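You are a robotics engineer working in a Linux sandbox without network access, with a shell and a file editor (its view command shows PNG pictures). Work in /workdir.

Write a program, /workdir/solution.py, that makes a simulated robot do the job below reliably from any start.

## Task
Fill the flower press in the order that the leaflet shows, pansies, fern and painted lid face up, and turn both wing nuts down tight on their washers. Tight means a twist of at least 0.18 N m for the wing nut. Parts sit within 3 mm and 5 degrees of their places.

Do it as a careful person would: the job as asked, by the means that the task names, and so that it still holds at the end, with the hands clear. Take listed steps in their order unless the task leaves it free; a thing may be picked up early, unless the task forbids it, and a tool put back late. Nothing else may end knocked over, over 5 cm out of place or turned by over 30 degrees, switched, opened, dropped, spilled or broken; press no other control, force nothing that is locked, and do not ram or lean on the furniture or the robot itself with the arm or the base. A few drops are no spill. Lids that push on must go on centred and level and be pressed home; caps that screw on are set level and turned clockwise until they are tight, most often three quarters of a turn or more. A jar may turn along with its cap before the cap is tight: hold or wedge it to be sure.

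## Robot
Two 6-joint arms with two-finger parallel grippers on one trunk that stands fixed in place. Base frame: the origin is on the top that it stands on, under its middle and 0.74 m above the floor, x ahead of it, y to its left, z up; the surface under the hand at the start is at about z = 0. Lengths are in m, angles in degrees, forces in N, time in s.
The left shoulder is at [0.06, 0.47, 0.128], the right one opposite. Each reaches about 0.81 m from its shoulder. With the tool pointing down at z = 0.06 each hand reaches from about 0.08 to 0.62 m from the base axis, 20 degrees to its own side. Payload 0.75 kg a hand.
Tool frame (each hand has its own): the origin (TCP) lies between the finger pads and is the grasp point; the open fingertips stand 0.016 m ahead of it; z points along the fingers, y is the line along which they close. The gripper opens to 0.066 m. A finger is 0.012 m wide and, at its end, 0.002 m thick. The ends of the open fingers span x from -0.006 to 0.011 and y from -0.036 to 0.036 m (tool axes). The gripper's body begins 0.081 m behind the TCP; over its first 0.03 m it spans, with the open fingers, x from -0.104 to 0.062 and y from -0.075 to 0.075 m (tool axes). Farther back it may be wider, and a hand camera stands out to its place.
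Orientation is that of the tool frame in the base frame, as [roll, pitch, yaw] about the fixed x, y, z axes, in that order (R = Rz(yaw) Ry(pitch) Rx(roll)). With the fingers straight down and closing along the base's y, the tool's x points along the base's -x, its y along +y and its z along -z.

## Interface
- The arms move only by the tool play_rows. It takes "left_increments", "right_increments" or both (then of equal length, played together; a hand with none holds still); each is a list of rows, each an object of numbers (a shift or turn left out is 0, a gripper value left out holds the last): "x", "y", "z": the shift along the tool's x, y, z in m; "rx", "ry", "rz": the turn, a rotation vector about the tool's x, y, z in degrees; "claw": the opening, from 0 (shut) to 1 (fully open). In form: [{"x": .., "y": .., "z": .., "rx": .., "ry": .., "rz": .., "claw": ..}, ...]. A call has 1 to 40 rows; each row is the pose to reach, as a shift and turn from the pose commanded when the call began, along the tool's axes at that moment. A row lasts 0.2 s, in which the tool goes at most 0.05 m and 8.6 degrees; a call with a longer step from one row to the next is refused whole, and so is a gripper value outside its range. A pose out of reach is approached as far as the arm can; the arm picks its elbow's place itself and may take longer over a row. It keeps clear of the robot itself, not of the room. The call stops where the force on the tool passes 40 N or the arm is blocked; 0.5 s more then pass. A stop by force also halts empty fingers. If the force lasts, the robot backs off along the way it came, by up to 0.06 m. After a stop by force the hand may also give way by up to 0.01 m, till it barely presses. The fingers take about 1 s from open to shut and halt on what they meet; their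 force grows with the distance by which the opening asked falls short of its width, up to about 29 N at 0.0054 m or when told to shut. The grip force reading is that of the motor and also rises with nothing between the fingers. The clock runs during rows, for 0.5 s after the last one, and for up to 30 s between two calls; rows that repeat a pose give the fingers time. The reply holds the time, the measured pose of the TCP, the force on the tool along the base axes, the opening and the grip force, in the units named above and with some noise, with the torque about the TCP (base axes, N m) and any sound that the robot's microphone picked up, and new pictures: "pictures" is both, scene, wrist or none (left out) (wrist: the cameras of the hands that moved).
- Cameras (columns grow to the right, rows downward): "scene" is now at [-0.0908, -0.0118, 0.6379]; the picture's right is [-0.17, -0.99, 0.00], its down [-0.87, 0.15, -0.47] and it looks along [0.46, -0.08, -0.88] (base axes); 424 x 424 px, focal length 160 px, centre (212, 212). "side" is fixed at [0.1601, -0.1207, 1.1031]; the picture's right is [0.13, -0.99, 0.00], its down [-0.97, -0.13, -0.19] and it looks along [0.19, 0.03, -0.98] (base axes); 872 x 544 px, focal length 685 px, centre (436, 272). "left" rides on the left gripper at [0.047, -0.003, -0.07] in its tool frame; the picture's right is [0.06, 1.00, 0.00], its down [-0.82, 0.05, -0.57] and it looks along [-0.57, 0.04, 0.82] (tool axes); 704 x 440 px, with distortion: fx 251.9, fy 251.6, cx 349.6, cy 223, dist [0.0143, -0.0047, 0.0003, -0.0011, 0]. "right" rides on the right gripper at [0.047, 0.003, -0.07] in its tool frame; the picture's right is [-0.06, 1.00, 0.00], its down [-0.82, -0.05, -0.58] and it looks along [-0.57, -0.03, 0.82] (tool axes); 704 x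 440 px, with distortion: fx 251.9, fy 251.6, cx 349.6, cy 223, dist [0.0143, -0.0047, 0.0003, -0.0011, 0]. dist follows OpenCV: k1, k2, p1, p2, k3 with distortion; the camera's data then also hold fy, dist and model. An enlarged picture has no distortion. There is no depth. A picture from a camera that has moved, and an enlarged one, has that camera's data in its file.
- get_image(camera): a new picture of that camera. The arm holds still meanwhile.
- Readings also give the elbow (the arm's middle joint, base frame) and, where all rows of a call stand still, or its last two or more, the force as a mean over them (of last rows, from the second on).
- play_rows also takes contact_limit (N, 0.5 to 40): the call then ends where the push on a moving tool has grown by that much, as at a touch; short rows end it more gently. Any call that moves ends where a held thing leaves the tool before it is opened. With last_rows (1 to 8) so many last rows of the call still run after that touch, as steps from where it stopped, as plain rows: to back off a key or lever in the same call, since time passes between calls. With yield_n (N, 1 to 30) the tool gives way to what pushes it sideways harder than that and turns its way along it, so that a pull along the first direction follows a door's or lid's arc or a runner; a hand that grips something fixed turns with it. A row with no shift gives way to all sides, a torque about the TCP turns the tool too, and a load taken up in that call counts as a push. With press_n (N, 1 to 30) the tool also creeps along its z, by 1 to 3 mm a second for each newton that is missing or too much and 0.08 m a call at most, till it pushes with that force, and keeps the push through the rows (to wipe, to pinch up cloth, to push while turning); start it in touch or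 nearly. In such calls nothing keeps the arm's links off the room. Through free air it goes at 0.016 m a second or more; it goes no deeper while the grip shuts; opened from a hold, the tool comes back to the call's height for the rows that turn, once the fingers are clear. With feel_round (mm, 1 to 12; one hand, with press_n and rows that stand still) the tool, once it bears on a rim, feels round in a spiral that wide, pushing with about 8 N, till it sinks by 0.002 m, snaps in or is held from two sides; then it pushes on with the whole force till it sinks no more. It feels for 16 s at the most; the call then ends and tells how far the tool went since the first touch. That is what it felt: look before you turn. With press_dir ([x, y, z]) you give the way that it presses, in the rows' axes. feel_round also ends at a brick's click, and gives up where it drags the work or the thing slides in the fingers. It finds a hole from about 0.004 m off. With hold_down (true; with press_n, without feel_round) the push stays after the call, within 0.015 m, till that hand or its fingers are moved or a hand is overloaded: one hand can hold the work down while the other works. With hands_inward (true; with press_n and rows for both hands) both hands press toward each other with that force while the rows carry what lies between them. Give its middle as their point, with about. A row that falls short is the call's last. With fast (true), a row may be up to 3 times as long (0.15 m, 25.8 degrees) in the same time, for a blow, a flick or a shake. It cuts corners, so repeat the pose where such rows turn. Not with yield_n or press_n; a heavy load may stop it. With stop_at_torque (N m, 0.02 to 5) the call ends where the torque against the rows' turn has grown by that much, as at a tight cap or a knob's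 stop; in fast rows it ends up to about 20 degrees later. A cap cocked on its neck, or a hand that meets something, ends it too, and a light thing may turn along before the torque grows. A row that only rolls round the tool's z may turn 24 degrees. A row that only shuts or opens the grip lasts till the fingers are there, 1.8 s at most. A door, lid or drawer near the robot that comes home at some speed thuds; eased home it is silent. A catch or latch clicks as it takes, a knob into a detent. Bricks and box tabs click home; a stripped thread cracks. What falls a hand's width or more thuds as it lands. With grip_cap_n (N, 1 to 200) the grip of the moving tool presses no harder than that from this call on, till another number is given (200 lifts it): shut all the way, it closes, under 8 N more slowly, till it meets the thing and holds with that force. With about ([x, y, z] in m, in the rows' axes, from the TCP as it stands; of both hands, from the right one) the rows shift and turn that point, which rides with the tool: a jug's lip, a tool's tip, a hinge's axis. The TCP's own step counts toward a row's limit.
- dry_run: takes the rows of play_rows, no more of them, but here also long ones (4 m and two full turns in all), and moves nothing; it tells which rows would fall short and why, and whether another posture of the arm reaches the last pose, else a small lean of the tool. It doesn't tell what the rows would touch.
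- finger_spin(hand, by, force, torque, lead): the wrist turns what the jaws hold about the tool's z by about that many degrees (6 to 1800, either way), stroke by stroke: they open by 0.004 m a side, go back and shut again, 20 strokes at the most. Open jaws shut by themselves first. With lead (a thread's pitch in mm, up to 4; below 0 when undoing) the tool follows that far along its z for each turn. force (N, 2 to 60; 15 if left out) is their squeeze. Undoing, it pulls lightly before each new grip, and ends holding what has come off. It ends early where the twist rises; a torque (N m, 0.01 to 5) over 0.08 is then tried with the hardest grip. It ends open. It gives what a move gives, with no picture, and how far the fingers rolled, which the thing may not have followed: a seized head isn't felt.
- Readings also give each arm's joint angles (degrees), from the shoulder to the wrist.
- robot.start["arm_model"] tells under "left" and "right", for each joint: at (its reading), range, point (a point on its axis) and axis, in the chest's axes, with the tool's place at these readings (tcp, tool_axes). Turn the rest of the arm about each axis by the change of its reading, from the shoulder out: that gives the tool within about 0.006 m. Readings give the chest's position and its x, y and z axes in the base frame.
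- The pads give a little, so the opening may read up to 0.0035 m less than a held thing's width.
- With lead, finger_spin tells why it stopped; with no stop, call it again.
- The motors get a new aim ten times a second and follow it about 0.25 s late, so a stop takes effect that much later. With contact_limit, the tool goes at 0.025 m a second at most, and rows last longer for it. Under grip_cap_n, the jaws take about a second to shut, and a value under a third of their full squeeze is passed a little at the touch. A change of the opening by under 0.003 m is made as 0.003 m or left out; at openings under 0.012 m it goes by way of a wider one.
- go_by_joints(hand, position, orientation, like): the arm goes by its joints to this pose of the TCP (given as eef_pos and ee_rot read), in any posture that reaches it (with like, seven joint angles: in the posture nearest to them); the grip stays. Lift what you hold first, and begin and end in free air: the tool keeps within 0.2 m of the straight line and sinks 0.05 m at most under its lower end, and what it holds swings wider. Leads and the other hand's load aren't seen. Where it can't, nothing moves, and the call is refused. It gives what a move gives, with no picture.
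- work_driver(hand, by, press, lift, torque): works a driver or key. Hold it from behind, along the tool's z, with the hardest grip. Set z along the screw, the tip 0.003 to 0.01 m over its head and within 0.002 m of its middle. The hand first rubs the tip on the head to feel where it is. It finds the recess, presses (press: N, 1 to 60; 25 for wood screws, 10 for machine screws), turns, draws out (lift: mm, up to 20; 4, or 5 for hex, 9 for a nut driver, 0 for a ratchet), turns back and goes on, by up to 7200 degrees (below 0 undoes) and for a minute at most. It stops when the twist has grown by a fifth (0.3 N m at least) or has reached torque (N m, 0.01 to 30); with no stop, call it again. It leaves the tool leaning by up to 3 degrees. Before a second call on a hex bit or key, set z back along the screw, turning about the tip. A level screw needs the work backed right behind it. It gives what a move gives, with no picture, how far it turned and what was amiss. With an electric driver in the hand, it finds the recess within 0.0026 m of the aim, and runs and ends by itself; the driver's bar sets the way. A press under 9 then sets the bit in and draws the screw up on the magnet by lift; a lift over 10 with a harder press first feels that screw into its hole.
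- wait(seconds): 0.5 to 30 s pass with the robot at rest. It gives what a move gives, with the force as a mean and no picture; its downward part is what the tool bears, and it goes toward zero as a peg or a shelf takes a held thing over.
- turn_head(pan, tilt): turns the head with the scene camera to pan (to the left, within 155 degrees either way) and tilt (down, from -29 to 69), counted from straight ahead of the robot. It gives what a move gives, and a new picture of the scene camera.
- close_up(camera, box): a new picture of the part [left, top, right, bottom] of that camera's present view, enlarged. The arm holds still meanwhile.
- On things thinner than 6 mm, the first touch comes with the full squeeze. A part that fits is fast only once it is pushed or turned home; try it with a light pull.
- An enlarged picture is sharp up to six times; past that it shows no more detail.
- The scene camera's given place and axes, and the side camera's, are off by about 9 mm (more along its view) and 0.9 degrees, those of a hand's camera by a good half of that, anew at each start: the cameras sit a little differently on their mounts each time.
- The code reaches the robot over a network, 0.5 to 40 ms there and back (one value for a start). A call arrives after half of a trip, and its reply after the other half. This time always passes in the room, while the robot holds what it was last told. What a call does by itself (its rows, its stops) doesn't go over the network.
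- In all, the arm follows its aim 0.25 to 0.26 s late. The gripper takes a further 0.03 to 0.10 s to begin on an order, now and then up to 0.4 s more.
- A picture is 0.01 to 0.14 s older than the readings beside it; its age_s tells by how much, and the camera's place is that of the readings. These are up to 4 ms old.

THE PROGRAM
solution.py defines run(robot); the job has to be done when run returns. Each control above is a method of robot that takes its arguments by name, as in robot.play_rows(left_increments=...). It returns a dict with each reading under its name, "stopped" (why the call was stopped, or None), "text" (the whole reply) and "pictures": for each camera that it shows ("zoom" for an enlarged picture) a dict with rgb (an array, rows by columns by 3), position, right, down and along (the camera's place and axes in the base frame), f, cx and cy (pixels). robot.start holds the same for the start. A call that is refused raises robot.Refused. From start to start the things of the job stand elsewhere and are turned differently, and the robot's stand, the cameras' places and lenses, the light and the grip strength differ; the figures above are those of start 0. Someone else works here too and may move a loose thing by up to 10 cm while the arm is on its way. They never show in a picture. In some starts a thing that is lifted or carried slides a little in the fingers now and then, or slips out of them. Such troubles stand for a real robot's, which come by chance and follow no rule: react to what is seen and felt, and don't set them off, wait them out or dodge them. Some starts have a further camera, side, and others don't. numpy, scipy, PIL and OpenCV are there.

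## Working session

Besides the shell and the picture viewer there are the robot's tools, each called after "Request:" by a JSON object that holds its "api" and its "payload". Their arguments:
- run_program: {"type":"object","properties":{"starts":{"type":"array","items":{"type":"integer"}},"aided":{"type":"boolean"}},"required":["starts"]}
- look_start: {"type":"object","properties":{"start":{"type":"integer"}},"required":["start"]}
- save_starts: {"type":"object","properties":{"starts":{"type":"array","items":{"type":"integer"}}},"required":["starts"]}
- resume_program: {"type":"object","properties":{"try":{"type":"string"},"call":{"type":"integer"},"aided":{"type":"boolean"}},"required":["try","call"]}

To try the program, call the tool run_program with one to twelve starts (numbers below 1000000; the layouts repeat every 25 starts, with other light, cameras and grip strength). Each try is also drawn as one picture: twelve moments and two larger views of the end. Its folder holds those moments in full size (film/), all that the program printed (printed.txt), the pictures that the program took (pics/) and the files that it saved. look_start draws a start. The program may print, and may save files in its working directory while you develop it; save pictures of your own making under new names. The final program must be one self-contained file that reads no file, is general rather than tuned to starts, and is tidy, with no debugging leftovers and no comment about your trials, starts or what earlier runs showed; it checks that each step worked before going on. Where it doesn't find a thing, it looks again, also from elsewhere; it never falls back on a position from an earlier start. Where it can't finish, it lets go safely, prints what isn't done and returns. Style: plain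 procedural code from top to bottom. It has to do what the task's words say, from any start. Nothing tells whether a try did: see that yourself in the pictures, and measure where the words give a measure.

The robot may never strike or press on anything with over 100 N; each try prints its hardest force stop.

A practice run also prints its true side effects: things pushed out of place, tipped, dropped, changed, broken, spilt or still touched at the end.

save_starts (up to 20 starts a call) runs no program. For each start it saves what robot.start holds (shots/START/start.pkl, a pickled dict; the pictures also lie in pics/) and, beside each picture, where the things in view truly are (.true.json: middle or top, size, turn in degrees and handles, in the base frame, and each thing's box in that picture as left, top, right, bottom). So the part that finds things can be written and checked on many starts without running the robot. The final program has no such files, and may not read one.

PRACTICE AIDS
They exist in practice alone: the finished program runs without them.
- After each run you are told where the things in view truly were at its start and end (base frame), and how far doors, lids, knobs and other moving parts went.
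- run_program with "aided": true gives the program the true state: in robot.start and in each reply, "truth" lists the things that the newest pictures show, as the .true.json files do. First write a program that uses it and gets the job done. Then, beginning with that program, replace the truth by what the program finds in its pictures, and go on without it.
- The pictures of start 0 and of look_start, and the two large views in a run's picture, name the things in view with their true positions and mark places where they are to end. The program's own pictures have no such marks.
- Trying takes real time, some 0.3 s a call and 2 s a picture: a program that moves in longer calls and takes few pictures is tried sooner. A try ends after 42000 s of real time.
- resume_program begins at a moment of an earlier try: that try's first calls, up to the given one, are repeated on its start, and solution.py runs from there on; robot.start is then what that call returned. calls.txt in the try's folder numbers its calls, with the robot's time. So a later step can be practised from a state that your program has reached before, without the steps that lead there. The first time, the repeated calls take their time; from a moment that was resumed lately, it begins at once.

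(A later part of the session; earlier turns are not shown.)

```bash
cd /workdir; cat src/p3_hands.py
```

```text
# ---------------------------------------------------------------- looking round

def get_bearings(w):
    for arm in w["arms"]:
        park(w, arm)
    if not any(arm["calibrated"] for arm in w["arms"]):
        find_board(w)
    for arm in w["arms"]:
        if not arm["calibrated"]:
            calibrate_hand(w, arm)
            park(w, arm)


def survey(w):
    """With the arms out of the way, picture the board and note where it is bare."""
    halves = [block((-0.2, 0.2), (-0.02 * side, 0.46 * side), (0, 0.05)) for side in (1, -1)]
    w["views"] = [study(head_picture(w, corners), w["head"]) for corners in halves]
    cells = level_grid((0, 0), BOARD + 0.01, 0.003, MAT)
    left, right = (sample(view["colours"]["mat"], project(view, cells)) > 0.5 for view in w["views"])
    inner = (abs(cells[..., :2]) < BOARD - 0.012).all(-1)
    taken = ~np.where(cells[..., 1] > 0, left, right) & inner
    taken = grow(ndimage.binary_opening(taken, np.ones((2, 2))), 1)
    w["maps"] = dict(cells=cells, room=ndimage.distance_transform_edt(~taken) * 0.003,
                     tops=cells[::2, ::2][taken[::2, ::2]] + 0.02 * UP)


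def see(w, arm):
    """A picture from one hand, less the fingers of both."""
    view = study(look(w, arm), arm)
    poses = [hand_pose(w, each) for each in w["arms"]]
    return without(view, [p + solid @ R.T for each, (p, R) in zip(w["arms"], poses) for solid in finger_solids(each["gap"])])


def rated(w, things):
    """The things that are likely enough, the surest first; one that was missed before counts less."""
    misses = [sum(kind == thing["kind"] and norm(p - thing["p"]) < 0.02 for kind, p in w["missed"]) for thing in things]
    things = [dict(thing, score=thing["score"] - 0.15 * count) for thing, count in zip(things, misses)]
    return sorted([thing for thing in things if thing["score"] > 0.58], key=lambda thing: -thing["score"])


def stud_solids(w):
    """The studs, each with what sits on it."""
    sizes = [(0.02, 0.092) if "nut" in fitted else (0.012, 0.072) if "washer" in fitted else (0.004, 0.06)
             for fitted in w["fitted"].values()]
    return [on_press(w, STUD * side, 0) + solid for side, (radius, top) in zip(w["fitted"], sizes)
            for solid in (disc(0.004, (stack_top(w), STUD_TIP)), disc(radius, (stack_top(w), max(top, stack_top(w)))))]


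def press_solids(w):
    return placed_solids(w["press"]["kind"], w["press"]["p"], w["press"]["R"])


def in_view(w, kind, views):
    """The loose parts of a kind that these views show, or the press itself."""
    if kind in STAGES:
        return rated(w, scan(views, kind, MAT))
    views = [without(view, stud_solids(w)) for view in views]
    beside = scan([without(view, press_solids(w)) for view in views], kind, MAT if kind == "nut" else RISER)
    beside = [thing for thing in beside if norm((spine(w["press"]) - middle_of(thing))[:, :2]).min() > 0.03]
    return rated(w, beside + on_the_lid(w, kind, views))


def on_the_lid(w, kind, views):
    """Washers or nuts that have fallen onto the filled press."""
    if is_plate(kind) or w["press"]["kind"] != FILLED:
        return []
    found = [thing for view in views for thing in measure(view, kind, on_press(w, 0, stack_top(w)), 0.1)]
    return distinct([thing for thing in found if thing["score"] > 0.65 and floor_of(w, thing) > MAT])


def still_loose(w, kind):
    """How many parts of a kind are not on the press yet."""
    if is_plate(kind):
        return LEAFLET[STAGES.index(w["press"]["kind"]):].count(kind)
    return sum(kind not in fitted for fitted in w["fitted"].values())


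def locate(w, kind):
    """The loose parts of a kind, or the press. Where the head shows too few, the hands look from several places."""
    found, wanted = in_view(w, kind, w["views"]), still_loose(w, kind) if kind in LEAFLET else 1
    for x, y, yaw in ((-0.2, 0.2, 0), (-0.1, 0.3, 90), (-0.02, 0.24, 150)):
        if len(found) < wanted:
            views = []
            for arm in w["arms"]:
                move(w, arm, np.array([x, arm["side"] * y, 0.2]), tool_down(-arm["side"] * yaw * RAD), speed=0.2)
                views.append(see(w, arm))
                park(w, arm)
            found = distinct(found + in_view(w, kind, views))
    if len(found) < wanted:
        w["missed"].clear()
        raise Setback(f"no camera shows the {kind}")
    #D say('located', kind, [('%.2f' % t['score'], middle_of(t)[:2] * 1000) for t in found[:4]])
    return found


def stack_top(w):
    return MAT + PARTS[w["press"]["kind"]]["height"]


def on_press(w, x, height):
    """The point at x along the press and at a height over the floor of the board's frame."""
    return np.r_[(w["press"]["p"] + x * w["press"]["R"][:, 0])[:2], height]


def floor_at(w, points):
    """The height of what lies under these points: the press, the board or the table."""
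    over_press = (abs((points - w["press"]["p"]) @ w["press"]["R"])[..., :2] < (0.095, 0.027)).all(-1)
    return np.where(over_press, stack_top(w), MAT * (abs(points[..., :2]) < BOARD).all(-1))


def floor_of(w, thing):
    return MAT if is_plate(thing["kind"]) else float(floor_at(w, middle_of(thing)))


# ---------------------------------------------------------------- room for the hand

# Boxes that hold the hand above its fingertips, as lowest and highest corner in the tool frame.
HAND_BOXES = np.array([[[-0.025, -0.078, -0.102], [0.028, 0.078, -0.07]], [[0.03, -0.015, -0.1], [0.066, 0.015, -0.068]],
                       [[-0.115, -0.03, -0.145], [-0.04, 0.03, -0.094]], [[-0.04, -0.03, -0.2], [0.03, 0.03, -0.1]]])
STUD_TIP = MAT + STUD_TOP


def clearance(w, p, R, gap):
    """The least distance of the hand, but for its fingertips, from the board and what stands on it."""
    fingers = [np.sort([[-half, side * gap / 2, z - 0.03], [half + 0.004, side * (gap / 2 + thick), z]], axis=0)
               for side in (-1, 1) for z, half, thick in ((-0.012, 0.022, 0.02), (-0.042, 0.03, 0.024))]
    boxes = np.r_[HAND_BOXES, fingers]
    studs = [on_press(w, x, z) for x in (-STUD, STUD) for z in np.arange(STUD_TIP, 0.03, -0.005)]
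    lid = w["press"]["p"] + block(np.linspace(-0.095, 0.095, 20), (-0.025, 0, 0.025), [stack_top(w) - MAT]) @ w["press"]["R"].T
    points = (np.r_[w["maps"]["tops"], studs, lid] - p) @ R
    points = points[norm(points) < 0.23]
    outside = np.maximum(boxes[:, None, 0] - points, points - boxes[:, None, 1])
    lowest = min((p + block(*box.T) @ R.T)[:, 2].min() for box in boxes)
    return min(lowest - MAT, np.min(norm(np.maximum(outside, 0)) + np.minimum(outside.max(-1), 0), initial=1))


def is_blocked(w, feet, floor):
    """Whether fingertips on their way down to these points would meet a stud, or a step that rises from that floor."""
    on_step = (floor_at(w, feet) > np.maximum(feet[:, 2] + 0.002, floor)).any()
    return on_step or min(norm((feet - on_press(w, x, 0))[:, :2]).min() for x in (-STUD, STUD)) < 0.006


def is_hidden(w, eye, thing):
    """Whether the press stands between a camera and a small part."""
    sight = np.linspace(middle_of(thing) - 0.015 * UP, eye, 40)
    return (floor_at(w, sight) > np.maximum(sight[:, 2], floor_of(w, thing))).any()


def held_pose(w, arm):
    p, R = hand_pose(w, arm)
    return p + R @ arm["held"]["p"], R @ arm["held"]["R"]


def tool_pose(arm, p, R):
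    """The pose of the tool that gives the held part this pose."""
    axes = R @ arm["held"]["R"].T
    return p - axes @ arm["held"]["p"], axes


def hang(arm, R):
    """How far the fingers and what they hold reach below the grasp point, with the tool turned to R."""
    solids = finger_solids(arm["gap"])
    if arm["held"]:
        solids += placed_solids(arm["held"]["kind"], arm["held"]["p"], arm["held"]["R"])
    return -(np.concatenate(solids) @ R[2]).min()


def free_height(w, arm, R):
    """The height at which the hand and its load pass over all that stands on the board."""
    if arm["held"] and arm["held"]["kind"] in STAGES:
        return 0.06 + hang(arm, R)
    return STUD_TIP + 0.015 + 0.01 * any("nut" in fitted for fitted in w["fitted"].values()) + hang(arm, R)


def lift_clear(w, arm):
    rise(w, arm, free_height(w, arm, hand_pose(w, arm)[1]))


def lean_to_reach(w, arm, p, R):
    origin, axes = w["board"]
    outward = p - axes.T @ (arm["shoulder"] - origin)
    axis = np.cross(outward, UP) / norm(outward[:2])
    leaned = [turn(angle * RAD * axis) @ R for angle in range(0, 31, 2)]
    return next((option for option in leaned if ease(w, arm, p, option) > -2 * RAD), R)


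def travel(w, arm, p, R):
    """Rise, then cross the board to above a pose."""
    lift_clear(w, arm)
    above = np.r_[p[:2], max(p[2], free_height(w, arm, R))]
    move(w, arm, above, lean_to_reach(w, arm, above, R), speed=0.12 if arm["held"] else 0.2)


# ---------------------------------------------------------------- taking and setting down

# The grip on each kind, the place on the pads that meets it, and how far from its middle a layer is taken.
SQUEEZE = dict(card=14, felt=14, pansies=14, fern=14, lid=20, washer=22, nut=15)
PAD = np.array([0.003, 0, TIP])
OFF_MIDDLE = 0.035

# A lying nut is taken with the hand leaning one way (upright where there is no room), and stood up with it leaning the other way.
TAKING_LEANS = {-18: 0, 24: 0.1, -2: 0.8, 2: 0.8}
STANDING_LEANS = (50, -42)

# Washers and standing nuts are taken upright, or, much less gladly, leaning clear of what they lie next to.
CLEARING_LEANS = {0: 0, -22: 0.88, 22: 0.88}

# Lines across a nut that the fingers can close on: through its hub, from tip to tip, and from edge to edge of one wing.
HUB_SIDES = np.array([[-HUB, 0, 0.005], [HUB, 0, 0.005]])
WING_TIPS = np.array([[0, -0.0176, 0.0151], [0, 0.0176, 0.0151]])
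ONE_WING = np.array([[0, 0.0066, 0.0124], [0, 0.0148, 0.0084]])


def is_lying(thing):
    return thing["kind"] == "nut" and tilt_of(thing["R"]) > 30 * RAD


def grips_on_lying_nut(nut, floor):
    """A nut that rests on both wings is taken by their tips. One on its hub would roll out of that grip: it is taken by one wing."""
    p, R, grips = nut["p"], nut["R"], []
    for lean, dislike in TAKING_LEANS.items():
        if tilt_of(R) > 103 * RAD:
            ways = [(WING_TIPS, -0.002, 0)]
        else:
            ways = [(ONE_WING * [1, side, 1], 0.005, 0.6 * (side * R[2, 1] < -8 * RAD)) for side in (1, -1)]
        for span, along, mark in ways:
            ends = p + span @ R.T
            outward = np.cross(ends[1] - ends[0], UP)
            A = tool_down(heading(outward * (outward @ R[:, 2])) + np.pi * (lean > 0), lean * RAD)
            pad = PAD - [np.sign(lean) * (along + 0.003 * (abs(lean) < 10)), 0, 0]
            grips.append((np.r_[ends.mean(0)[:2], floor] - A @ pad, A, span, min(mark + dislike, 0.9)))
    return grips


def grips_on(w, arm, thing):
    """Ways to grip a part: the tool's pose, the line across the part that the fingers close on, and a mark against the less liked."""
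    kind, p, R, floor = thing["kind"], thing["p"], thing["R"], floor_of(w, thing)
    across = np.outer((-0.5, 0.5), [0, PARTS[kind]["width"], 0])
    if is_lying(thing):
        grips = grips_on_lying_nut(thing, floor)
    elif kind == "nut":
        ways = [(R @ tool_down(yaw * RAD, lean * RAD), yaw % 180, mark)
                for yaw in range(0, 360, 90) for lean, mark in CLEARING_LEANS.items()]
        grips = [(p + 0.001 * UP - A @ PAD, A, HUB_SIDES, mark) if by_hub else (p + 0.015 * UP - A @ (PAD - 0.01 * UP), A, WING_TIPS, 0.9)
                 for A, by_hub, mark in ways]
    elif kind == "washer":
        ways = [(tool_down(yaw * RAD, lean * RAD), mark) for yaw in range(0, 360, 15) for lean, mark in CLEARING_LEANS.items()]
        grips = [(p - 0.002 * UP - A @ PAD, A, across @ A.T @ R, max(mark, 0.1 * abs(A[1, 0]))) for A, mark in ways]
    elif kind in STAGES:
        ways = [(R @ tool_down(yaw, lean * RAD), x, 8 * abs(x) + abs(lean) / 100) for yaw in (0, np.pi)
                for x in (-0.025, 0, 0.025) for lean in (-16, -8, 0, 8, 16)]
        grips = [(p + R @ [x, 0, 0.005] - A @ PAD, A, across + [x, 0, 0], mark) for A, x, mark in ways]
    else:
        # The less sure it is how high a layer lies, the deeper the fingers go.
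        depth = 0.009 if thing["score"] < 0.85 else 0.002 if tilt_of(R) < 0.1 * RAD else 0.004
        low = middle_of(thing) - (PARTS[kind]["height"] / 2 + depth) * UP
        ways = [(R @ tool_down(yaw), -np.cos(yaw) * x, 10 * abs(x - OFF_MIDDLE)) for yaw in (0, np.pi) for x in (0.015, OFF_MIDDLE, 0.06)]
        grips = [(low + x * R[:, 0] - A @ PAD, A, across + [x, 0, 0], mark + 0.3 * (arm["side"] * A[0, 0] < 0 and kind in PRINTS))
                 for A, x, mark in ways]
    ways = []
    for place, A, span, mark in grips:
        width = norm(span[1] - span[0])
        opening = min(width + 0.014, OPENING)
        lowest = (block((-0.002, 0.008), (-opening / 2, opening / 2), [TIP]) @ A[2]).min()
        ways.append(dict(p=np.r_[place[:2], max(place[2], floor - lowest)], R=A, span=span, mark=mark, width=width, opening=opening))
    return ways


def best_grip(w, arm, thing, view=None):
    """The grip that the arm reaches with most room to spare, with its merit: under 0 if none will do.

    A grip counts less where the fingertips would land on something, or where it has failed before.
    """
    wariness, least = (2, 0.2) if view is None or is_plate(thing["kind"]) else (5, 0.01)
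    view = view or w["views"][int(thing["p"][1] < 0)]
    known = placed_solids(thing["kind"], thing["p"], thing["R"]) + press_solids(w) * (not is_plate(thing["kind"]))
    covered = (view["seen"] & ~silhouette(view, known)) * (1 - view["colours"]["mat"]) * (floor_of(w, thing) == MAT)
    grips = grips_on(w, arm, thing)
    for grip in grips:
        p, R, gap = grip["p"], grip["R"], grip["opening"]
        grip["merit"] = ease(w, arm, p, R) / (12 * RAD) + 0.5
        if grip["merit"] > 0:
            feet = p + block((-0.002, 0.003, 0.008), np.outer((-1, 1), gap / 2 + np.array([-0.003, 0, 0.003])).ravel(), [TIP]) @ R.T
            bare = max(1 - wariness * sample(covered, project(view, feet)[None]).mean(), least)
            failures = sum(name == arm["name"] and norm(p - place) < 0.015 and abs(R[:, 1] @ closing) > 0.9
                           for name, place, closing in w["failed grips"])
            grip["merit"] = min(grip["merit"], clearance(w, p, R, gap) / 0.008, 1.5) * bare * (1 - grip["mark"]) * 0.4 ** failures
            hidden = not is_plate(thing["kind"]) and is_hidden(w, p + R @ arm["mount"][0] + 0.011 * UP, thing)
            if hidden or thing["kind"] not in STAGES and is_blocked(w, feet, floor_of(w, thing)):
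                grip["merit"] = -1
    #D if 'colours' in view and wariness > 2: say('merits', arm['name'], ['%.2f/%.0f/%.0f' % (g['merit'], heading(-g['R'][:, 0]) / RAD, tilt_of(-g['R']) / RAD) for g in sorted(grips, key=lambda g: -g['merit'])[:6]])
    return max(grips, key=lambda grip: grip["merit"])


def ease_of_taking(w, thing):
    return max(best_grip(w, arm, thing)["merit"] for arm in w["arms"])


def best_arm(w, thing):
    merit, arm = max(((best_grip(w, arm, thing)["merit"], arm) for arm in w["arms"]), key=lambda pair: pair[0])
    if merit < 0:
        raise Setback(f"neither hand can grip the {thing['kind']} where it lies")
    return arm


def snap_to_rest(thing, floor):
    """A part that is seen level and near its floor or the board's risers lies exactly so."""
    if tilt_of(thing["R"]) < 3 * RAD:
        for level in (floor, RISER):
            if abs(thing["p"][2] - level) < 0.003:
                return dict(thing, p=np.r_[thing["p"][:2], level], R=rot_z(heading(thing["R"][:, 0])))
    return thing


def look_closer(w, arm, thing, half):
    """Find a part again in the hand's camera."""
    view, found, floor = see(w, arm), [], floor_of(w, thing)
    if thing["kind"] not in STAGES:
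        view = without(view, stud_solids(w) + press_solids(w) * (floor <= MAT))
    for level in [floor] if thing["kind"] == "nut" or floor != MAT else [thing["p"][2], MAT, RISER, RISER + 0.008]:
        if not any(t["score"] > 0.85 for t in found):
            found += [t for t in measure(view, thing["kind"], np.r_[middle_of(thing)[:2], level], half) if t["score"] > 0.55]
    if not found:
        w["missed"].append((thing["kind"], thing["p"]))
        raise Setback(f"the hand's camera does not show the {thing['kind']} where it was seen before")
    thing = max(found, key=lambda t: t["score"] - 3 * norm(middle_of(t) - middle_of(thing)))
    rested = snap_to_rest(thing, floor)
    if rested is not thing:
        p, R, _ = fit_outline(view, thing["kind"], rested["p"], rested["R"], freedom(x=0.002, yaw=3), 0.002)
        thing = dict(thing, p=p, R=R)
    #D say('closer', thing['kind'], '%.2f' % thing['score'], middle_of(thing) * 1000, 'tilt %.0f' % (tilt_of(thing['R']) / RAD), 'roll %.0f' % (np.arcsin(thing['R'][2, 1]) / RAD), trs(w, thing['kind'], near=thing['p']))
    return thing, view


def take(w, arm, thing):
    """Look at a part from far and from near, grip it and make sure that it is held."""
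    kind = thing["kind"]
    grip = best_grip(w, arm, thing)
    set_fingers(w, arm, OPENING)
    travel(w, arm, grip["p"], tool_down(heading(-grip["R"][:, 0])))
    thing, view = look_closer(w, arm, thing, 0.06)
    grip = best_grip(w, arm, thing, view)
    if grip["merit"] < 0:
        raise Setback(f"the {arm['name']} hand has no room to grip the {kind}")
    p, R, hover = grip["p"], grip["R"], (PARTS[kind]["height"] + 0.008) * UP
    travel(w, arm, p, R)
    set_fingers(w, arm, grip["opening"])
    move(w, arm, p + hover, lean_to_reach(w, arm, p + hover, R), speed=0.1)
    thing, _ = look_closer(w, arm, thing, 0.012)
    grip = min(grips_on(w, arm, thing), key=lambda grip: norm(grip["p"] - p) + 0.1 * norm(turn_vector(grip["R"] @ R.T)))

    # A dip swings the fingers toward the shoulder, the more the nearer they are to it; by a lying nut there is little room for that.
    folded = is_lying(thing) and norm((forward(arm, arm["q"])[0] - arm["shoulder"])[:2]) < 0.28
    settle(w, arm, grip["p"], grip["R"], 0.006 if folded else min(hover[2] / 2 + 0.003, 0.016), within=0.0012 if is_plate(kind) else 0.0007)
    w["failed grips"].append((arm["name"], grip["p"], grip["R"][:, 1]))
    low = is_lying(thing) or thing["p"][2] + PARTS[kind]["height"] < floor_of(w, thing) + 0.006
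    dip(w, arm, grip["p"][2] - 0.001 * low)
    set_fingers(w, arm, 0, 25 if grip["span"] is HUB_SIDES else SQUEEZE.get(kind, 25))
    #D say('gripped', hs(w, arm), 'miss', (hand_pose(w, arm)[0] - grip['p']) * 1000, 'merit', grip['mark'])
    if abs(arm["gap"] - grip["width"] + 0.001) > 0.0035:
        raise Setback(f"the fingers shut to {arm['gap'] * 1000:.0f} mm, not on the {kind}")
    w["failed grips"].pop()

    # Shutting centres the part between the fingers and squares it with them.
    p, R = hand_pose(w, arm)
    ends = (thing["p"] + grip["span"] @ thing["R"].T - p) @ R
    across = (ends[1] - ends[0]) / grip["width"]
    axes = turn(np.cross(across, [0, np.sign(across[1]), 0])) @ R.T @ thing["R"]
    pivot = grip["span"].mean(0)
    arm["held"] = dict(kind=kind, p=ends.mean(0) * [1, 0, 1] - axes @ pivot, R=axes, pivot=pivot, gap=arm["gap"], origin=thing)


def measure_hold(w, arm, view):
    """See how the part sits in the fingers now. Gives how far that is from how it sat before."""
    held, (p, R) = arm["held"], hand_pose(w, arm)
    kind, before = held["kind"], held_pose(w, arm)
    upright_nut = kind == "nut" and not is_lying(held["origin"])
    if is_plate(kind):
        play_room = [0.004, 0.001, 0.003, RAD, 6 * RAD, RAD]
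    elif is_lying(held["origin"]):
        play_room = [0.003, 0.001, 0.0015, 4 * RAD, 4 * RAD, 4 * RAD]
    else:
        play_room = [0.003, 0.001, 0.006 if upright_nut else 0.004, 0, 0, 3 * RAD]
        view = dict(view, seen=view["seen"] | grow(silhouette(view, placed_solids(kind, *before)), 6))
    if kind == "washer":
        # The pads give, and so they hide the washer's sides.
        pads = [block((-0.012, 0.018), side * (arm["gap"] / 2 + np.array([-0.00025, 0.004])), [held["p"][2] - 0.003]) for side in (1, -1)]
        view["seen"] &= ~silhouette(view, [p + pad @ R.T for pad in pads])
    free = np.kron(np.eye(2), R) * play_room
    swinging, lever = free.copy(), before[1] @ held["pivot"]
    for k, angle in enumerate((8 if kind == "nut" else 1, 6)):
        swinging[:, 3 + k] = np.r_[np.cross(lever, R[:, k]), R[:, k]] * angle * RAD
    place, axes, share = fit_outline(view, kind, *before, free, 0.002)
    if upright_nut:
        place, axes, share = fit_outline(view, kind, place, axes, swinging, 0.0015)
    if kind == "washer" and abs((place - before[0]) @ R[:, 2]) < 0.003:
        # The picture tells little of a washer's depth in the fingers: unless it has clearly slid, it is as deep as before.
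        place, axes, share = fit_outline(view, kind, *before, free * [1, 1, 0.18, 1, 1, 1], 0.002)
    #D say('first %.2f' % share)
    if share < 0.8:
        # It may have slid along the pads, or swung about the line between them.
        fits = [(place, axes, share, -0.05)]
        for angle in (-12, -4, 0, 4, 12) if is_plate(kind) else (-22, -8, 0, 8, 22):
            swing = turn(R[:, 1] * angle * RAD)
            guesses = before[0] + lever - swing @ lever + block((-0.006, 0, 0.006), [0], (0, 0.003)) @ R.T
            fits += [(*fit_outline(view, kind, guess, swing @ before[1], swinging, 0.0035), abs(angle) / 250) for guess in guesses]
        place, axes, share, _ = max(fits, key=lambda fit: fit[2] - fit[3])
    if share < (0.65 if upright_nut else 0.4):
        raise Setback(f"the {kind} is not seen sitting right between the fingers")
    moved = norm(np.concatenate(placed_solids(kind, place, axes)) - np.concatenate(placed_solids(kind, *before))).max()
    held.update(p=R.T @ (place - p), R=R.T @ axes)
    #D say('hold %.2f moved %.1f' % (share, moved * 1000), held['p'] * 1000, 'z', held['R'][:2, 2] / RAD, 'at', place * 1000, 'tilt', axes[:2, 2] / RAD, trs(w, kind, near=place))
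    return moved


def let_go(w, arm):
    arm["held"] = None
    set_fingers(w, arm, min(arm["gap"] + 0.014, OPENING))
    lift_clear(w, arm)


def set_down(w, arm, p, R, floor=MAT):
    """Stand the held part on the board, or on another floor, with the tool above p and turned to R."""
    travel(w, arm, p, R)
    settle(w, arm, np.r_[p[:2], floor + hang(arm, R)], R, 0.01, within=0.002, tries=3)
    standing_up = arm["held"]["kind"] == "nut" and tilt_of(R @ arm["held"]["R"]) < 45 * RAD
    dip(w, arm, floor + hang(arm, R) + (0.001 if standing_up else -0.0005))
    #D say('down', hs(w, arm))
    let_go(w, arm)


def put_back(w, arm):
    """Set down what is held: a layer or washer on bare board, where it comes to lie flat, and the rest where it was taken."""
    held = arm["held"]
    thing = held["origin"]
    if held["kind"] == "washer":
        # However it has swung between the fingers, their tips can go down to the board.
        held.update(p=PAD, R=tool_down(0).T)
    if held["kind"] in LEAFLET + ["washer"]:
        return set_aside(w, arm, thing["p"], arm, work_place(w))
    set_down(w, arm, *tool_pose(arm, thing["p"], thing["R"]), floor=floor_of(w, thing))


def set_aside(w, arm, near, taker, keep_off=None):
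    """Set the held part down on bare board within the taker's reach, as near to a point as there is room.

    A nut is stood on its foot; if the hand cannot turn it that far at once, it is laid on its side for a second go.
    """
    held, maps = arm["held"], w["maps"]
    if held["kind"] == "nut" and abs(held["R"][2, 2]) < 0.85:
        slant = turn([np.clip(np.arcsin(held["R"][1, 2]), -14 * RAD, 14 * RAD), 0, 0])
        leaned = [tool_down(0, lean * RAD) for lean in np.linspace(0, STANDING_LEANS[int(held["R"][0, 2] > 0)], 26)]
        axes = slant @ leaned[-1]
        if tilt_of(axes @ held["R"]) > 36 * RAD:
            axes = min(leaned, key=lambda A: abs(tilt_of(A @ held["R"]) - 89 * RAD))
        options = [rot_z(yaw * RAD) @ axes for yaw in range(0, 360, 20)]
    else:
        options = [rot_z(yaw * RAD) @ held["R"].T for yaw in range(0, 360, 45)]
    radius = PARTS[held["kind"]]["width"] / 2 + 0.018
    usable = (maps["room"] > radius) & (abs(maps["cells"][..., :2]) < BOARD - radius).all(-1)
    spots = maps["cells"][::3, ::3][usable[::3, ::3]]
    for spot in spots[np.argsort(norm(spots[:, :2] - near[:2]))]:
        if ease(w, taker, spot + 0.05 * UP, tool_down(0)) < 2 * RAD:
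            continue
        choices = []
        for R in options:
            thing = dict(kind=held["kind"], p=spot, R=rot_z(heading((R @ held["R"])[:, 0])))
            p = np.r_[(spot - R @ held["p"])[:2], MAT + hang(arm, R)]
            cells = (spine(thing)[None, :, :2] - maps["cells"][0, 0, :2]) / 0.003
            if (ease(w, arm, p, R) > 0 and sample(maps["room"] * usable, cells).min() > radius
                    and (not keep_off or apart(thing, keep_off) > radius + 0.045)):
                choices.append((min(ease(w, arm, p, R) / (20 * RAD), clearance(w, p, R, arm["gap"] + 0.012) / 0.015), p, R))
        merit, p, R = max(choices, key=lambda choice: choice[0], default=(0, None, None))
        if merit > 0.3:
            return set_down(w, arm, p, R)
    raise Setback(f"there is no room to set the {held['kind']} down")
```

```bash
cd /workdir; cat src/p4_task.py
```

```text
# ---------------------------------------------------------------- the work place

def work_place(w):
    """Where the press is to stand: along the near edge of the board, between the two arms unless it has to make way."""
    return dict(w["press"], p=np.array([-0.145, w["making way"] - w["board"][0][1], MAT]), R=rot_z(np.pi / 2))


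def find_press(w):
    """Place the press, with its x axis toward the stud of the left arm."""
    press = w["press"]
    found = in_view(w, press["kind"], w["views"])
    unsure, w["press in doubt"] = "p" not in press or w["press in doubt"], False
    if unsure and not found:
        found = locate(w, press["kind"])
    if found:
        seen = dict(press, p=np.r_[found[0]["p"][:2], MAT], R=rot_z(heading(found[0]["R"][:, 0]) % np.pi))
        if unsure or norm(spine(seen) - spine(press)).max() > 0.008:
            press.update(seen)
    #D say('press', ['%.2f' % t['score'] for t in found], press['p'] * 1000, '%.1f' % (heading(press['R'][:, 0]) / RAD), trs(w, 'base'))


def is_at_work_place(w):
    press, goal = w["press"], work_place(w)
    ends = [on_press(w, STUD * side, MAT) - goal["p"] - goal["R"] @ [STUD * side, 0, 0] for side in (1, -1)]
    reach = [ease(w, arm, on_press(w, STUD * arm["side"], STUD_TIP + 0.04), tool_down(0)) for arm in w["arms"]]
    return norm(np.array(ends)).max() < 0.03 and min(reach) > 2 * RAD and abs(press["p"][0]) < BOARD[0] - 0.025


def is_in_the_way(w, thing):
    berth = 0.06 if thing["kind"] == w["hemmed in"] else 0.055 if thing["kind"] == "nut" else 0.036
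    return apart(thing, work_place(w)) < PARTS[thing["kind"]]["width"] / 2 + berth


def shift_part(w, thing, taker=None):
    """Move a part out of the work place and toward the arm that is to take it; a nut is stood up on the way."""
    arm = taker if taker and best_grip(w, taker, thing)["merit"] > 0.35 else best_arm(w, thing)
    taker, goal = taker or arm, work_place(w)
    take(w, arm, thing)
    rise(w, arm, floor_of(w, thing) + 0.047)
    measure_hold(w, arm, see(w, arm))
    near = goal["p"] + [0.015, 0.22 * taker["side"], 0] if thing["kind"] == "nut" else thing["p"]
    set_aside(w, arm, near, taker, goal if arm is taker else None)


def is_ready_for(w, arm, thing):
    return not is_lying(thing) and best_grip(w, arm, thing)["merit"] > 0.2


def ready_a_nut(w):
    """Stand one more nut up beside the work place, on the side of the arm that will need it. Gives whether one needed that."""
    takers = [arm for arm in w["arms"] if "nut" not in w["fitted"][arm["side"]]]
    nuts = sorted(in_view(w, "nut", w["views"])[:len(takers)], key=lambda nut: -nut["p"][1])
    #D say('nuts', [('%.2f' % t['score'], middle_of(t)[:2] * 1000, round(tilt_of(t['R']) / RAD)) for t in nuts])
    if len(nuts) < len(takers):
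        takers = [max(takers, key=lambda arm: best_grip(w, arm, nut)["merit"]) for nut in nuts]
    waiting = [(nut, arm) for nut, arm in zip(nuts, takers)
               if is_in_the_way(w, nut) or (not is_ready_for(w, arm, nut) and ease_of_taking(w, nut) > 0.35)]
    if waiting:
        shift_part(w, *max(waiting, key=lambda pair: best_grip(w, pair[1], pair[0])["merit"]))
    return bool(waiting)


def move_press(w):
    """Clear the work place and stand the press there."""
    if ready_a_nut(w):
        return
    goal = work_place(w)
    crowded = sample(w["maps"]["room"], (spine(goal)[None, :, :2] - w["maps"]["cells"][0, 0, :2]) / 0.003).min() < 0.03
    for kind in dict.fromkeys(LEAFLET + ["washer"]):
        freed = kind == w["hemmed in"] and not w["making way"]
        for thing in locate(w, kind) if freed else in_view(w, kind, w["views"]) if crowded else ():
            if is_in_the_way(w, thing):
                return shift_part(w, thing)
    arm = w["arms"][int(w["making way"] < 0)] if w["making way"] else best_arm(w, w["press"])
    w["press in doubt"] = True
    take(w, arm, w["press"])
    lift_clear(w, arm)
    measure_hold(w, arm, see(w, arm))
    options = [tool_pose(arm, goal["p"], goal["R"] @ rot_z(yaw)) for yaw in (0, np.pi)]
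    if any(w["fitted"].values()):
        options = [min(options, key=lambda pose: norm(turn_vector(pose[1] @ hand_pose(w, arm)[1].T)))]
    set_down(w, arm, *max(options, key=lambda pose: ease(w, arm, *pose)))
    w["press"], w["hemmed in"], w["making way"] = goal, w["hemmed in"] if w["making way"] else None, 0


def make_way(w, kind, thing):
    """Have the press move off along the board's edge, clear of a thing. It comes back when no part of that kind is near its place."""
    home = work_place(w)
    shifts = [shift for shift in np.outer(np.arange(0.06, 0.32, 0.01), (1, -1)).ravel()
              if abs(home["p"][1] + shift) < BOARD[1] - 0.1 and apart(thing, dict(home, p=home["p"] + [0, shift, 0])) > 0.1]
    if shifts:
        w["making way"], w["hemmed in"] = shifts[0], kind


def is_beside_press(w, thing):
    return apart(thing, w["press"]) < PARTS[thing["kind"]]["width"] / 2 + 0.055 and floor_of(w, thing) <= MAT


def choose_part(w, kind, liking):
    """The loose part of a kind that is to go on next. Where the press hems it in or may hide it, the press is to make way first."""
    try:
        thing = max(locate(w, kind)[:still_loose(w, kind)], key=liking)
    except Setback:
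        make_way(w, kind, w["press"])
        raise
    if is_beside_press(w, thing) and (ease_of_taking(w, thing) < 0.02 or w["setbacks"] > 4):
        make_way(w, kind, thing)
        raise Setback(f"the {kind} lies too close to the press")
    return thing


# ---------------------------------------------------------------- onto the studs

def along_press(w, arm):
    """Tool axes that point down, with the camera looking toward the other arm's end of the press."""
    return w["press"]["R"] @ tool_down(np.pi * (arm["side"] > 0))


def seat_of(w, arm, kind):
    """Where a part comes to rest on the press."""
    return on_press(w, 0 if is_plate(kind) else STUD * arm["side"], stack_top(w) + PARTS["washer"]["height"] * (kind == "nut"))


def view_press(w, arm, kind):
    """A picture of the press from above the seat of a part."""
    travel(w, arm, on_press(w, arm["side"] * (OFF_MIDDLE if is_plate(kind) else STUD + 0.02), 0), along_press(w, arm))
    return see(w, arm)


def measure_press(w, view):
    """Place the press by its body and, where a layer is to go on, exactly by its two studs."""
    press = w["press"]
    fits = [fit_outline(view, press["kind"], guess, press["R"], freedom(x=0.004, yaw=3), 0.004) for guess in around(press["p"], 0.005)]
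    p, R, share = max(fits, key=lambda fit: fit[2] + overlap(view, press["kind"], *fit[:2]))
    #D say('body %.2f' % share, p * 1000, '%.1f' % (heading(R[:, 0]) / RAD), trs(w, 'base'))
    if press["kind"] != FILLED and share > 0.5:
        # A fit can slide along a stud's shaft, so those that end on its bright tip and agree with the body are preferred.
        def merit(fit):
            tips = mean_in(view, view["light"], [fit[0] + rim @ fit[1].T for rim in PARTS["studs"]["rims"]])
            return fit[2] + 0.35 * np.nan_to_num(tips) - 35 * min(norm(fit[0] - p), 0.0025)

        free, guesses = freedom(x=0.002, yaw=1), p + block(np.linspace(-0.004, 0.004, 5), (-0.002, 0, 0.002), [0]) @ R.T
        p, R, _ = max((fit_outline(view, "studs", guess, R, free, 0.0015) for guess in guesses), key=merit)
        p, R, share = fit_outline(view, "studs", p, R, free, 0.001)
        #D say('studs %.2f' % share, p * 1000, '%.1f' % (heading(R[:, 0]) / RAD))
    if share < 0.42:
        w["press in doubt"] = True
        raise Setback("the hand's camera does not show the press where it was")
    press.update(p=p, R=R)


def measure_bare_stud(w, arm):
    """Place the arm's stud closely enough for a washer: by its sides, as they show from two directions."""
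    press = w["press"]
    for R in (press["R"] @ tool_down(np.pi / 2), along_press(w, arm)):
        stud = on_press(w, STUD * arm["side"], MAT)
        travel(w, arm, stud + R @ [0.07, 0, 0], R)
        other = on_press(w, -STUD * arm["side"], MAT) + disc(0.02, (0.05, 0.09))
        view = without(see(w, arm), placed_solids("washer", *held_pose(w, arm)) + [other])
        across = rot_z(heading(stud - view["p"]))[:, 1]
        guesses = press["p"] + np.outer(np.linspace(-0.003, 0.003, 5), across)
        fits = [fit_outline(view, "studs", guess, press["R"], freedom(x=0.002), 0.0015) for guess in guesses]
        p, _, share = max(fits, key=lambda fit: fit[2])
        if share < 0.42:
            raise Setback("the hand's camera does not show the stud")
        press["p"] = press["p"] + across * (across @ (p - press["p"]))
        #D say('studs %.2f' % share, press['p'] * 1000, '%.1f' % (heading(press['R'][:, 0]) / RAD))


def over_studs(w, arm, height):
    """The pose of the tool that has the held part in line with the studs, with its underside at that height."""
    held, R = arm["held"], along_press(w, arm)
    p = np.r_[seat_of(w, arm, held["kind"])[:2], height]
    if held["kind"] == "nut":
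        R = turn(np.cross(R @ held["R"][:, 2], UP)) @ R
    if not is_plate(held["kind"]):
        return p - R @ held["p"], R
    return max((tool_pose(arm, p, w["press"]["R"] @ rot_z(yaw)) for yaw in (0, np.pi)), key=lambda pose: pose[1][:, 0] @ R[:, 0])


def bring_over(w, arm):
    """Carry the held part to where the studs show beside it, look, and then line it up just above them."""
    kind = arm["held"]["kind"]
    p, R = over_studs(w, arm, STUD_TIP + 0.012)
    travel(w, arm, p + R @ ([0.02, 0.047 * arm["side"], 0] if is_plate(kind) else [-0.03, 0, 0]), R)
    view = see(w, arm)
    measure_hold(w, arm, view)
    view = without(view, placed_solids(kind, *held_pose(w, arm)))
    measure_press(w, view)
    if kind == "washer":
        measure_bare_stud(w, arm)
    if kind == "nut":
        w["press"]["p"][:2] += (seated_pose(w, arm, "washer", view)[0] - seat_of(w, arm, "washer"))[:2]
    for _ in range(3):
        travel(w, arm, *over_studs(w, arm, STUD_TIP))
        if measure_hold(w, arm, see(w, arm)) < 0.003:
            if abs(arm["held"]["R"][2, 2]) < np.cos((10 if kind == "washer" else 25) * RAD):
                raise Setback(f"the {kind} sits askew between the fingers")
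            p, R = over_studs(w, arm, STUD_TIP - 0.001)
            if settle(w, arm, p, R, 0.007, within=0.0005, lever=0.08 * is_plate(kind), slant=(1.5 if is_plate(kind) else 2.5) * RAD):
                #D say('over', hs(w, arm), held_pose(w, arm)[0] * 1000, '%.1f' % (heading(held_pose(w, arm)[1][:, 0]) / RAD))
                return
    raise Setback(f"the {kind} does not stay in line with the studs")


def goes_on(w, arm, depth):
    """Dip the held part that far below the tips of the studs. Gives whether it went along without shifting in the fingers."""
    dip(w, arm, over_studs(w, arm, STUD_TIP - depth)[0][2])
    #D say('dipped', hs(w, arm), held_pose(w, arm)[0] * 1000, '%.1f' % (heading(held_pose(w, arm)[1][:, 0]) / RAD))
    return measure_hold(w, arm, see(w, arm)) < 0.0025 and held_pose(w, arm)[0][2] < STUD_TIP - depth + 0.003


def thread_on(w, arm):
    """Pass the held part over the studs and let it go: a layer or washer at its seat, a nut where it meets the thread."""
    kind = arm["held"]["kind"]
    w["in doubt"] = (arm, kind)
    for _ in range(3):
        bring_over(w, arm)
        if (kind != "nut" or goes_on(w, arm, 0.0025)) and goes_on(w, arm, 0.007):
            if kind != "nut":
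                p, R = over_studs(w, arm, stack_top(w) + 0.003)
                move(w, arm, np.r_[p[:2], max(p[2], stack_top(w) + 0.001 + TIP)], R, speed=0.04, free=False)
                #D say('slid', hs(w, arm), held_pose(w, arm)[0] * 1000, '%.1f' % (heading(held_pose(w, arm)[1][:, 0]) / RAD))
            return let_go(w, arm)
    raise Setback(f"the {kind} does not go onto the studs")


def seated_pose(w, arm, kind, view):
    """The pose of a part that should be on the studs, at or near its seat."""
    seat, axes = seat_of(w, arm, kind), w["press"]["R"]
    if kind == "nut":
        guesses = [(seat + z * UP, rot_z(yaw * RAD)) for z in (0.0015, 0.0055) for yaw in range(0, 180, 15)]
        fits = [fit_outline(view, kind, p, R, freedom(0.002, 0.003, 0.5, 10), 0.003) for p, R in guesses]
    else:
        free = freedom(0.003, 0.004, 2, 2) if is_plate(kind) else freedom(0.002, 0.001)
        fits = [fit_outline(view, kind, guess, axes, free, 0.004) for guess in around(seat, 0.003)]
    p, R, share = max(fits, key=lambda fit: fit[2])
    filled = overlap(view, kind, p, R)
    #D say('seated', kind, '%.2f %.2f' % (share, filled), (p - seat) * 1000, R[:2, 2] / RAD, trs(w, kind, near=seat))
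    # The first card has the colour of the base, and only its height tells that it is there.
    lowest, highest = -0.002 if w["press"]["kind"] == "base" else -0.004, dict(washer=0.002, nut=0.011).get(kind, 0.004)
    if share + filled > 0.9 and norm((p - seat)[:2]) < 0.008 and lowest < (p - seat)[2] < highest and tilt_of(R) < 2 * RAD:
        return p, R
    raise Setback(f"the {kind} is not seen in its place on the press")


def check_fitting(w):
    """Look whether the part that was last brought to the press sits on it, and count it if it does."""
    arm, kind = w["in doubt"]
    view = view_press(w, arm, kind)
    w["in doubt"] = None
    if not is_plate(kind):
        measure_press(w, view)
    seated_pose(w, arm, kind, view)
    if is_plate(kind):
        w["press"]["kind"] = STAGES[STAGES.index(w["press"]["kind"]) + 1]
    else:
        w["fitted"][arm["side"]].append(kind)


def add_layer(w):
    kind = LEAFLET[STAGES.index(w["press"]["kind"])]
    thing = choose_part(w, kind, lambda thing: is_beside_press(w, thing) + thing["score"] + 0.5 * min(ease_of_taking(w, thing), 0.6))
    arm = best_arm(w, thing)
    take(w, arm, thing)
    thread_on(w, arm)
    check_fitting(w)


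def add_to_stud(w, arm, kind):
    """Put a washer or a nut on the arm's stud, or first move it to where that arm can take it."""
    thing = choose_part(w, kind, lambda thing: arm["side"] * thing["p"][1] + (floor_of(w, thing) > MAT))
    if not is_ready_for(w, arm, thing):
        return shift_part(w, thing, arm)
    take(w, arm, thing)
    thread_on(w, arm)
    check_fitting(w)


# ---------------------------------------------------------------- turning the nuts

# Height of the grasp point with the fingers beside the wings, and the twist to reach: well over the 0.18 N m asked for.
WING_HEIGHT = 0.0945
TWIST = 0.3


def hold_press(w, arm):
    """Grip the press by the arm's end of its base, leaning out of the other hand's way."""
    set_fingers(w, arm, OPENING)
    measure_press(w, view_press(w, arm, "washer"))
    R = w["press"]["R"] @ tool_down(np.pi * (arm["side"] < 0), -20 * RAD)
    p = on_press(w, 0.075 * arm["side"], MAT + 0.008) - R @ PAD
    travel(w, arm, p, R)
    settle(w, arm, p + 0.06 * UP, R, 0, within=0.0015, tries=4)
    move(w, arm, p, R, speed=0.04)
    set_fingers(w, arm, 0, 20)
    #D say('holding', hs(w, arm))
    if abs(arm["gap"] - PARTS["base"]["width"]) > 0.004:
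        raise Setback(f"the fingers shut to {arm['gap'] * 1000:.0f} mm, not on the press")


def straddle_nut(w, arm):
    """Put the open fingers on both sides of the nut's wings. Gives its place and how far it is above its washer."""
    set_fingers(w, arm, 0.05)
    view = view_press(w, arm, "nut")
    measure_press(w, view)
    p, R = seated_pose(w, arm, "nut", view)
    axes = [tool_down(heading(R[:, 1]) + yaw) for yaw in (0, np.pi)]
    R = min(axes, key=lambda A: wrap(joints_for(w, arm, p, A)[5] - 15 * RAD))
    goal = np.r_[p[:2], WING_HEIGHT] - R @ [0.001, 0, 0]
    travel(w, arm, goal, R)
    settle(w, arm, goal, R, 0, within=0.0008, lever=0)
    #D nutstate(w, arm, 'straddled')
    return goal, p[2] - seat_of(w, arm, "nut")[2]


def stay_at(w, arm, goal):
    """Rolling shakes the arm's joints free of their friction, and the hand may then creep; lead it back."""
    p, R = hand_pose(w, arm)
    if norm(goal - p) > 0.002:
        #D say('drifted', (goal - p) * 1000)
        settle(w, arm, goal, tool_down(heading(-R[:, 0])), 0, within=0.0015, lever=0, tries=3)


def run_down(w, arm, goal, height):
    """Push the wings round with half-shut fingers, half a turn a stroke, until the nut meets its washer."""
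    for _ in range(int(height / 0.0005) + 2):
        set_fingers(w, arm, 0.019)
        if roll(w, arm, 120 * RAD - arm["aim"][5], stop_at_torque=0.1):
            break
        set_fingers(w, arm, 0.048)
        roll(w, arm, -222 * RAD)
        stay_at(w, arm, goal)
    #D nutstate(w, arm, 'run down')


def twist_tight(w, arm, goal):
    """Grip the nut by its hub and turn it in small steps. Gives whether the twist, less the wrist's friction, got high enough."""
    def twist_after(angle):
        stopped = roll(w, arm, angle, step=5 * RAD, stop_at_torque=TWIST + 0.15)
        return stopped, arm["torque"][2]

    roll(w, arm, -9 * RAD)
    friction = np.mean([twist_after(3 * RAD)[1] for _ in range(3)])
    stay_at(w, arm, goal)
    set_fingers(w, arm, 0)
    #D nutstate(w, arm, 'hub friction %.2f' % friction)
    twists = [0]
    while arm["aim"][5] < 160 * RAD and abs(arm["gap"] - 2 * HUB) < 0.004:
        stopped, twist = twist_after(10 * RAD)
        twists.append(twist - friction)
        if stopped or min(twists[-2:]) > TWIST:
            #D nutstate(w, arm, 'twisted %s' % np.round(twists, 2).tolist())
            return not stopped or "torque" in stopped
    #D nutstate(w, arm, 'not tight %s' % np.round(twists, 2).tolist())
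    return False


def screw_down(w, arm):
    helper = next(other for other in w["arms"] if other is not arm)
    hold_press(w, helper)
    tight = False
    for _ in range(8):
        goal, height = straddle_nut(w, arm)
        if height > 0.001:
            run_down(w, arm, goal, height)
        else:
            tight = twist_tight(w, arm, goal)
        let_go(w, arm)
        fix_command(w, arm)
        if tight:
            break
    park(w, arm)
    let_go(w, helper)
    if not tight:
        raise Setback("the nut does not turn down tight")
    w["fitted"][arm["side"]].append("twist")


# ---------------------------------------------------------------- the job

def left_to_do(w):
    """The steps that remain, in their order, each with its words, its function and that function's further arguments."""
    steps = [(f"put on layer {n + 1} ({kind})", add_layer, ()) for n, kind in enumerate(LEAFLET)][STAGES.index(w["press"]["kind"]):]
    for arm in w["arms"]:
        if "washer" not in w["fitted"][arm["side"]]:
            steps.append((f"put on the {arm['name']} washer", add_to_stud, (arm, "washer")))
    for arm in w["arms"]:
        if "nut" not in w["fitted"][arm["side"]]:
            steps.append((f"put on the {arm['name']} wing nut", add_to_stud, (arm, "nut")))
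        if "twist" not in w["fitted"][arm["side"]]:
            steps.append((f"tighten the {arm['name']} wing nut", screw_down, (arm,)))
    if w["fitted"][1].count("twist") < 2:
        steps.append(("make sure that the left wing nut has stayed tight", screw_down, (w["arms"][0],)))
    return steps


def free_hands(w):
    """After a setback, put back what is held and draw both hands clear."""
    for arm in sorted(w["arms"], key=lambda arm: -hand_pose(w, arm)[0][2]):
        if arm["held"] and arm["gap"] > arm["held"]["gap"] - 0.004:
            try:
                lift_clear(w, arm)
                fix_command(w, arm)
                put_back(w, arm)
                w["in doubt"] = None
            except Setback as setback:
                print(f"Setback: {setback}.")
        let_go(w, arm)
        fix_command(w, arm)


def next_step(w):
    get_bearings(w)
    survey(w)
    find_press(w)
    if w["in doubt"]:
        check_fitting(w)
    elif not is_at_work_place(w):
        move_press(w)
    else:
        _, step, arguments = left_to_do(w)[0]
        step(w, *arguments)


def make_world(robot):
    """All that is known of the robot and the job, in one dictionary."""
    return {"robot": robot, "arms": [make_arm(robot.start, name) for name in ("left", "right")],
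            "board": (np.zeros(3), np.eye(3)), "head poses": [(-8, 55), (-20, 45), (4, 62)],
            "press": dict(kind="base"), "fitted": {1: [], -1: []}, "making way": 0, "hemmed in": None,
            "in doubt": None, "press in doubt": False, "missed": [], "failed grips": [], "setbacks": 0}


def do_job(w):
    shaken, idle = False, 0
    while left_to_do(w) and idle < 24:
        remaining = len(left_to_do(w))
        try:
            if shaken:
                free_hands(w)
            shaken = False
            next_step(w)
        except (Setback, w["robot"].Refused) as setback:
            print(f"Setback: {setback}.")
            #D say('SETBACK', setback); w['all'] = w.get('all', 0) + 1
            shaken = True
        idle, w["setbacks"] = (0, 0) if len(left_to_do(w)) < remaining else (idle + 1, w["setbacks"] + shaken)
        #D if not shaken: mark(w, left_to_do(w)[0][0] if left_to_do(w) else 'end')
        #D if w.get('all', 0) >= _MAXSET: break
    try:
        if shaken:
            free_hands(w)
        for arm in w["arms"]:
            park(w, arm)
    except (Setback, w["robot"].Refused) as setback:
        print(f"Setback: {setback}.")
    for words, _, _ in left_to_do(w):
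        print(f"Not done: {words}.")


def run(robot):
    do_job(make_world(robot))
```

```bash
cd /workdir; ls dev | tr '\n' ' '; echo; head -c 1500 runs/054_start5013/calls.txt; echo; wc -l runs/054_start5013/calls.txt; ls runs/054_start5013/pics | head -20; cat dev/m_5000.py; cat dev/build.py; cat dev/m0.py
```

```text
brief.py build.py cal.pkl debug.py e1.py e10.py e11.py e2.py e3.py e4.py e46.py e47.py e5.py e50.py e51.py e52.py e53.py e54.py e6.py e7.py e8.py e9.py ed.py final.py final_046.py final_054.py grid.py hist.py hist2.py kin.py lagv.py lastpics.sh leaf.py lib0.py m0.py m_5000.py m_drop.py m_fresh.py m_near.py m_nut.py m_slip.py m_two.py m_wash.py mont.py ns.py off.py patch1.py patch2.py pv.py src_028 src_029 src_031 src_035 src_040 src_041 src_046 src_049 src_054 studfits.pkl studs.pkl summ.py t1.py t10.py t11.py t12.py t13.py t14.py t15.py t16.py t17.py t18.py t19.py t2.py t20.py t21.py t22.py t23.py t24.py t25.py t26.py t27.py t28.py t29.py t3.py t30.py t31.py t32.py t33.py t34.py t35.py t36.py t37.py t38.py t39.py t4.py t40.py t41.py t42.py t43.py t44.py t5.py t50.py t51.py t52.py t53.py t54.py t55.py t56.py t57.py t58.py t59.py t6.py t60.py t61.py t62.py t63.py t64.py t65.py t66.py t67.py t68.py t69.py t7.py t70.py t71.py t8.py t80.py t81.pkl t81.py t82.py t83.py t84.pkl t84.py t85.py t86.py t87.py t88.pkl t88.py t89.py t9.py t90.py t91.py t92.py t93.py t94.py t95.py tilted.pkl v0.py 
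1 3.4 s play_rows
2 4.1 s go_by_joints
3 6.2 s play_rows
4 7.0 s go_by_joints
5 8.0 s turn_head
6 8.1 s close_up
7 12.2 s play_rows
8 13.2 s wait
9 13.2 s get_image
10 18.6 s play_rows
11 19.6 s wait
12 19.6 s get_image
13 24.1 s play_rows
14 25.1 s wait
15 25.1 s get_image
16 32.1 s play_rows
17 33.1 s wait
18 33.1 s get_image
19 38.7 s play_rows
20 42.3 s play_rows
21 43.3 s wait
22 43.3 s get_image
23 47.1 s play_rows
24 47.9 s go_by_joints
25 50.8 s play_rows
26 51.8 s wait
27 51.8 s get_image
28 57.1 s play_rows
29 58.1 s wait
30 58.1 s get_image
31 62.7 s play_rows
32 63.7 s wait
33 63.7 s get_image
34 70.7 s play_rows
35 71.7 s wait
36 71.7 s get_image
37 77.2 s play_rows
38 80.7 s play_rows
39 81.8 s wait
40 81.8 s get_image
41 84.3 s play_rows
42 85.0 s go_by_joints
43 85.0 s close_up
44 85.1 s close_up
45 94.0 s play_rows
46 97.9 s play_rows
47 98.9 s wait
48 98.9 s get_image
49 106.4 s play_rows
50 107.5 s play_rows
51 110.2 s play_rows
52 111.2 s wait
53 111.2 s get_image
54 114.2 s play_rows
55 116.1 s play_rows
56 118.0 s play_rows
57 120.0 s play_rows
58 121.3 s play_rows
59 122.4 s play_rows
60 123.7 s play_rows
61 124.7 s wait
62 124.7 s get_image
63 127.0 s play_rows
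64 132.8 s play_rows
65 136.7 s play_rows
66 139.6 s play_rows
67 141.5 s play_rows
68 143.5 s play_rows
69 144.8 s play_rows
70 145.9 s play_rows
71 148.0 s play_rows
72 149.3 s play_rows
73 155.1 s play_rows
74 155.8 s go_by_joints
75 155.8 s close_up
76 155.9 s close_up
77 164.8 s play_rows
7
1666 runs/054_start5013/calls.txt
000_left.json
000_left.png
000_right.json
000_right.png
000_scene.json
000_scene.png
000_side.json
000_side.png
006_scene.json
006_scene.png
007_zoom.json
007_zoom.png
011_left.json
011_left.png
015_left.json
015_left.png
019_left.json
019_left.png
023_left.json
023_left.png

def main(w, resumed):
    w["press"]["kind"] = FILLED; w["fitted"][1].append("washer")
    for arm in w["arms"]:
        set_fingers(w, arm, OPENING)
    global left_to_do
    _l = left_to_do
    left_to_do = lambda w: _l(w)[:-5]
    do_job(w)
def true_board(w):
    if 'tb' not in w:
        w['tb'] = (np.array([0.378, -0.141, 0]), rot_z(0.1 * RAD))
    return w['tb']
"""build.py main.py [run_folder call]  -> development solution.py (state = last MARK at or before call)"""
import sys,glob,pickle,zlib,base64
src=''.join(open(f).read() for f in sorted(glob.glob('/workdir/src/p*.py')))
src=src.replace('#D ','')
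state,base='',0
if len(sys.argv)>2:
    base=int(sys.argv[3]); M=pickle.loads(zlib.decompress(open(f'/workdir/runs/{sys.argv[2]}/log.pkl.z','rb').read()))[1]
    state=base64.b64encode(zlib.compress(M[max(k for k in M if k<=base)])).decode()
open('/workdir/solution.py','w').write(src+open('/workdir/dev/debug.py').read()+''.join(open('/workdir/dev/'+f).read() for f in sys.argv[1].split('+'))+f'\n_BASE={base}\n_STATE={state!r}\n')
```

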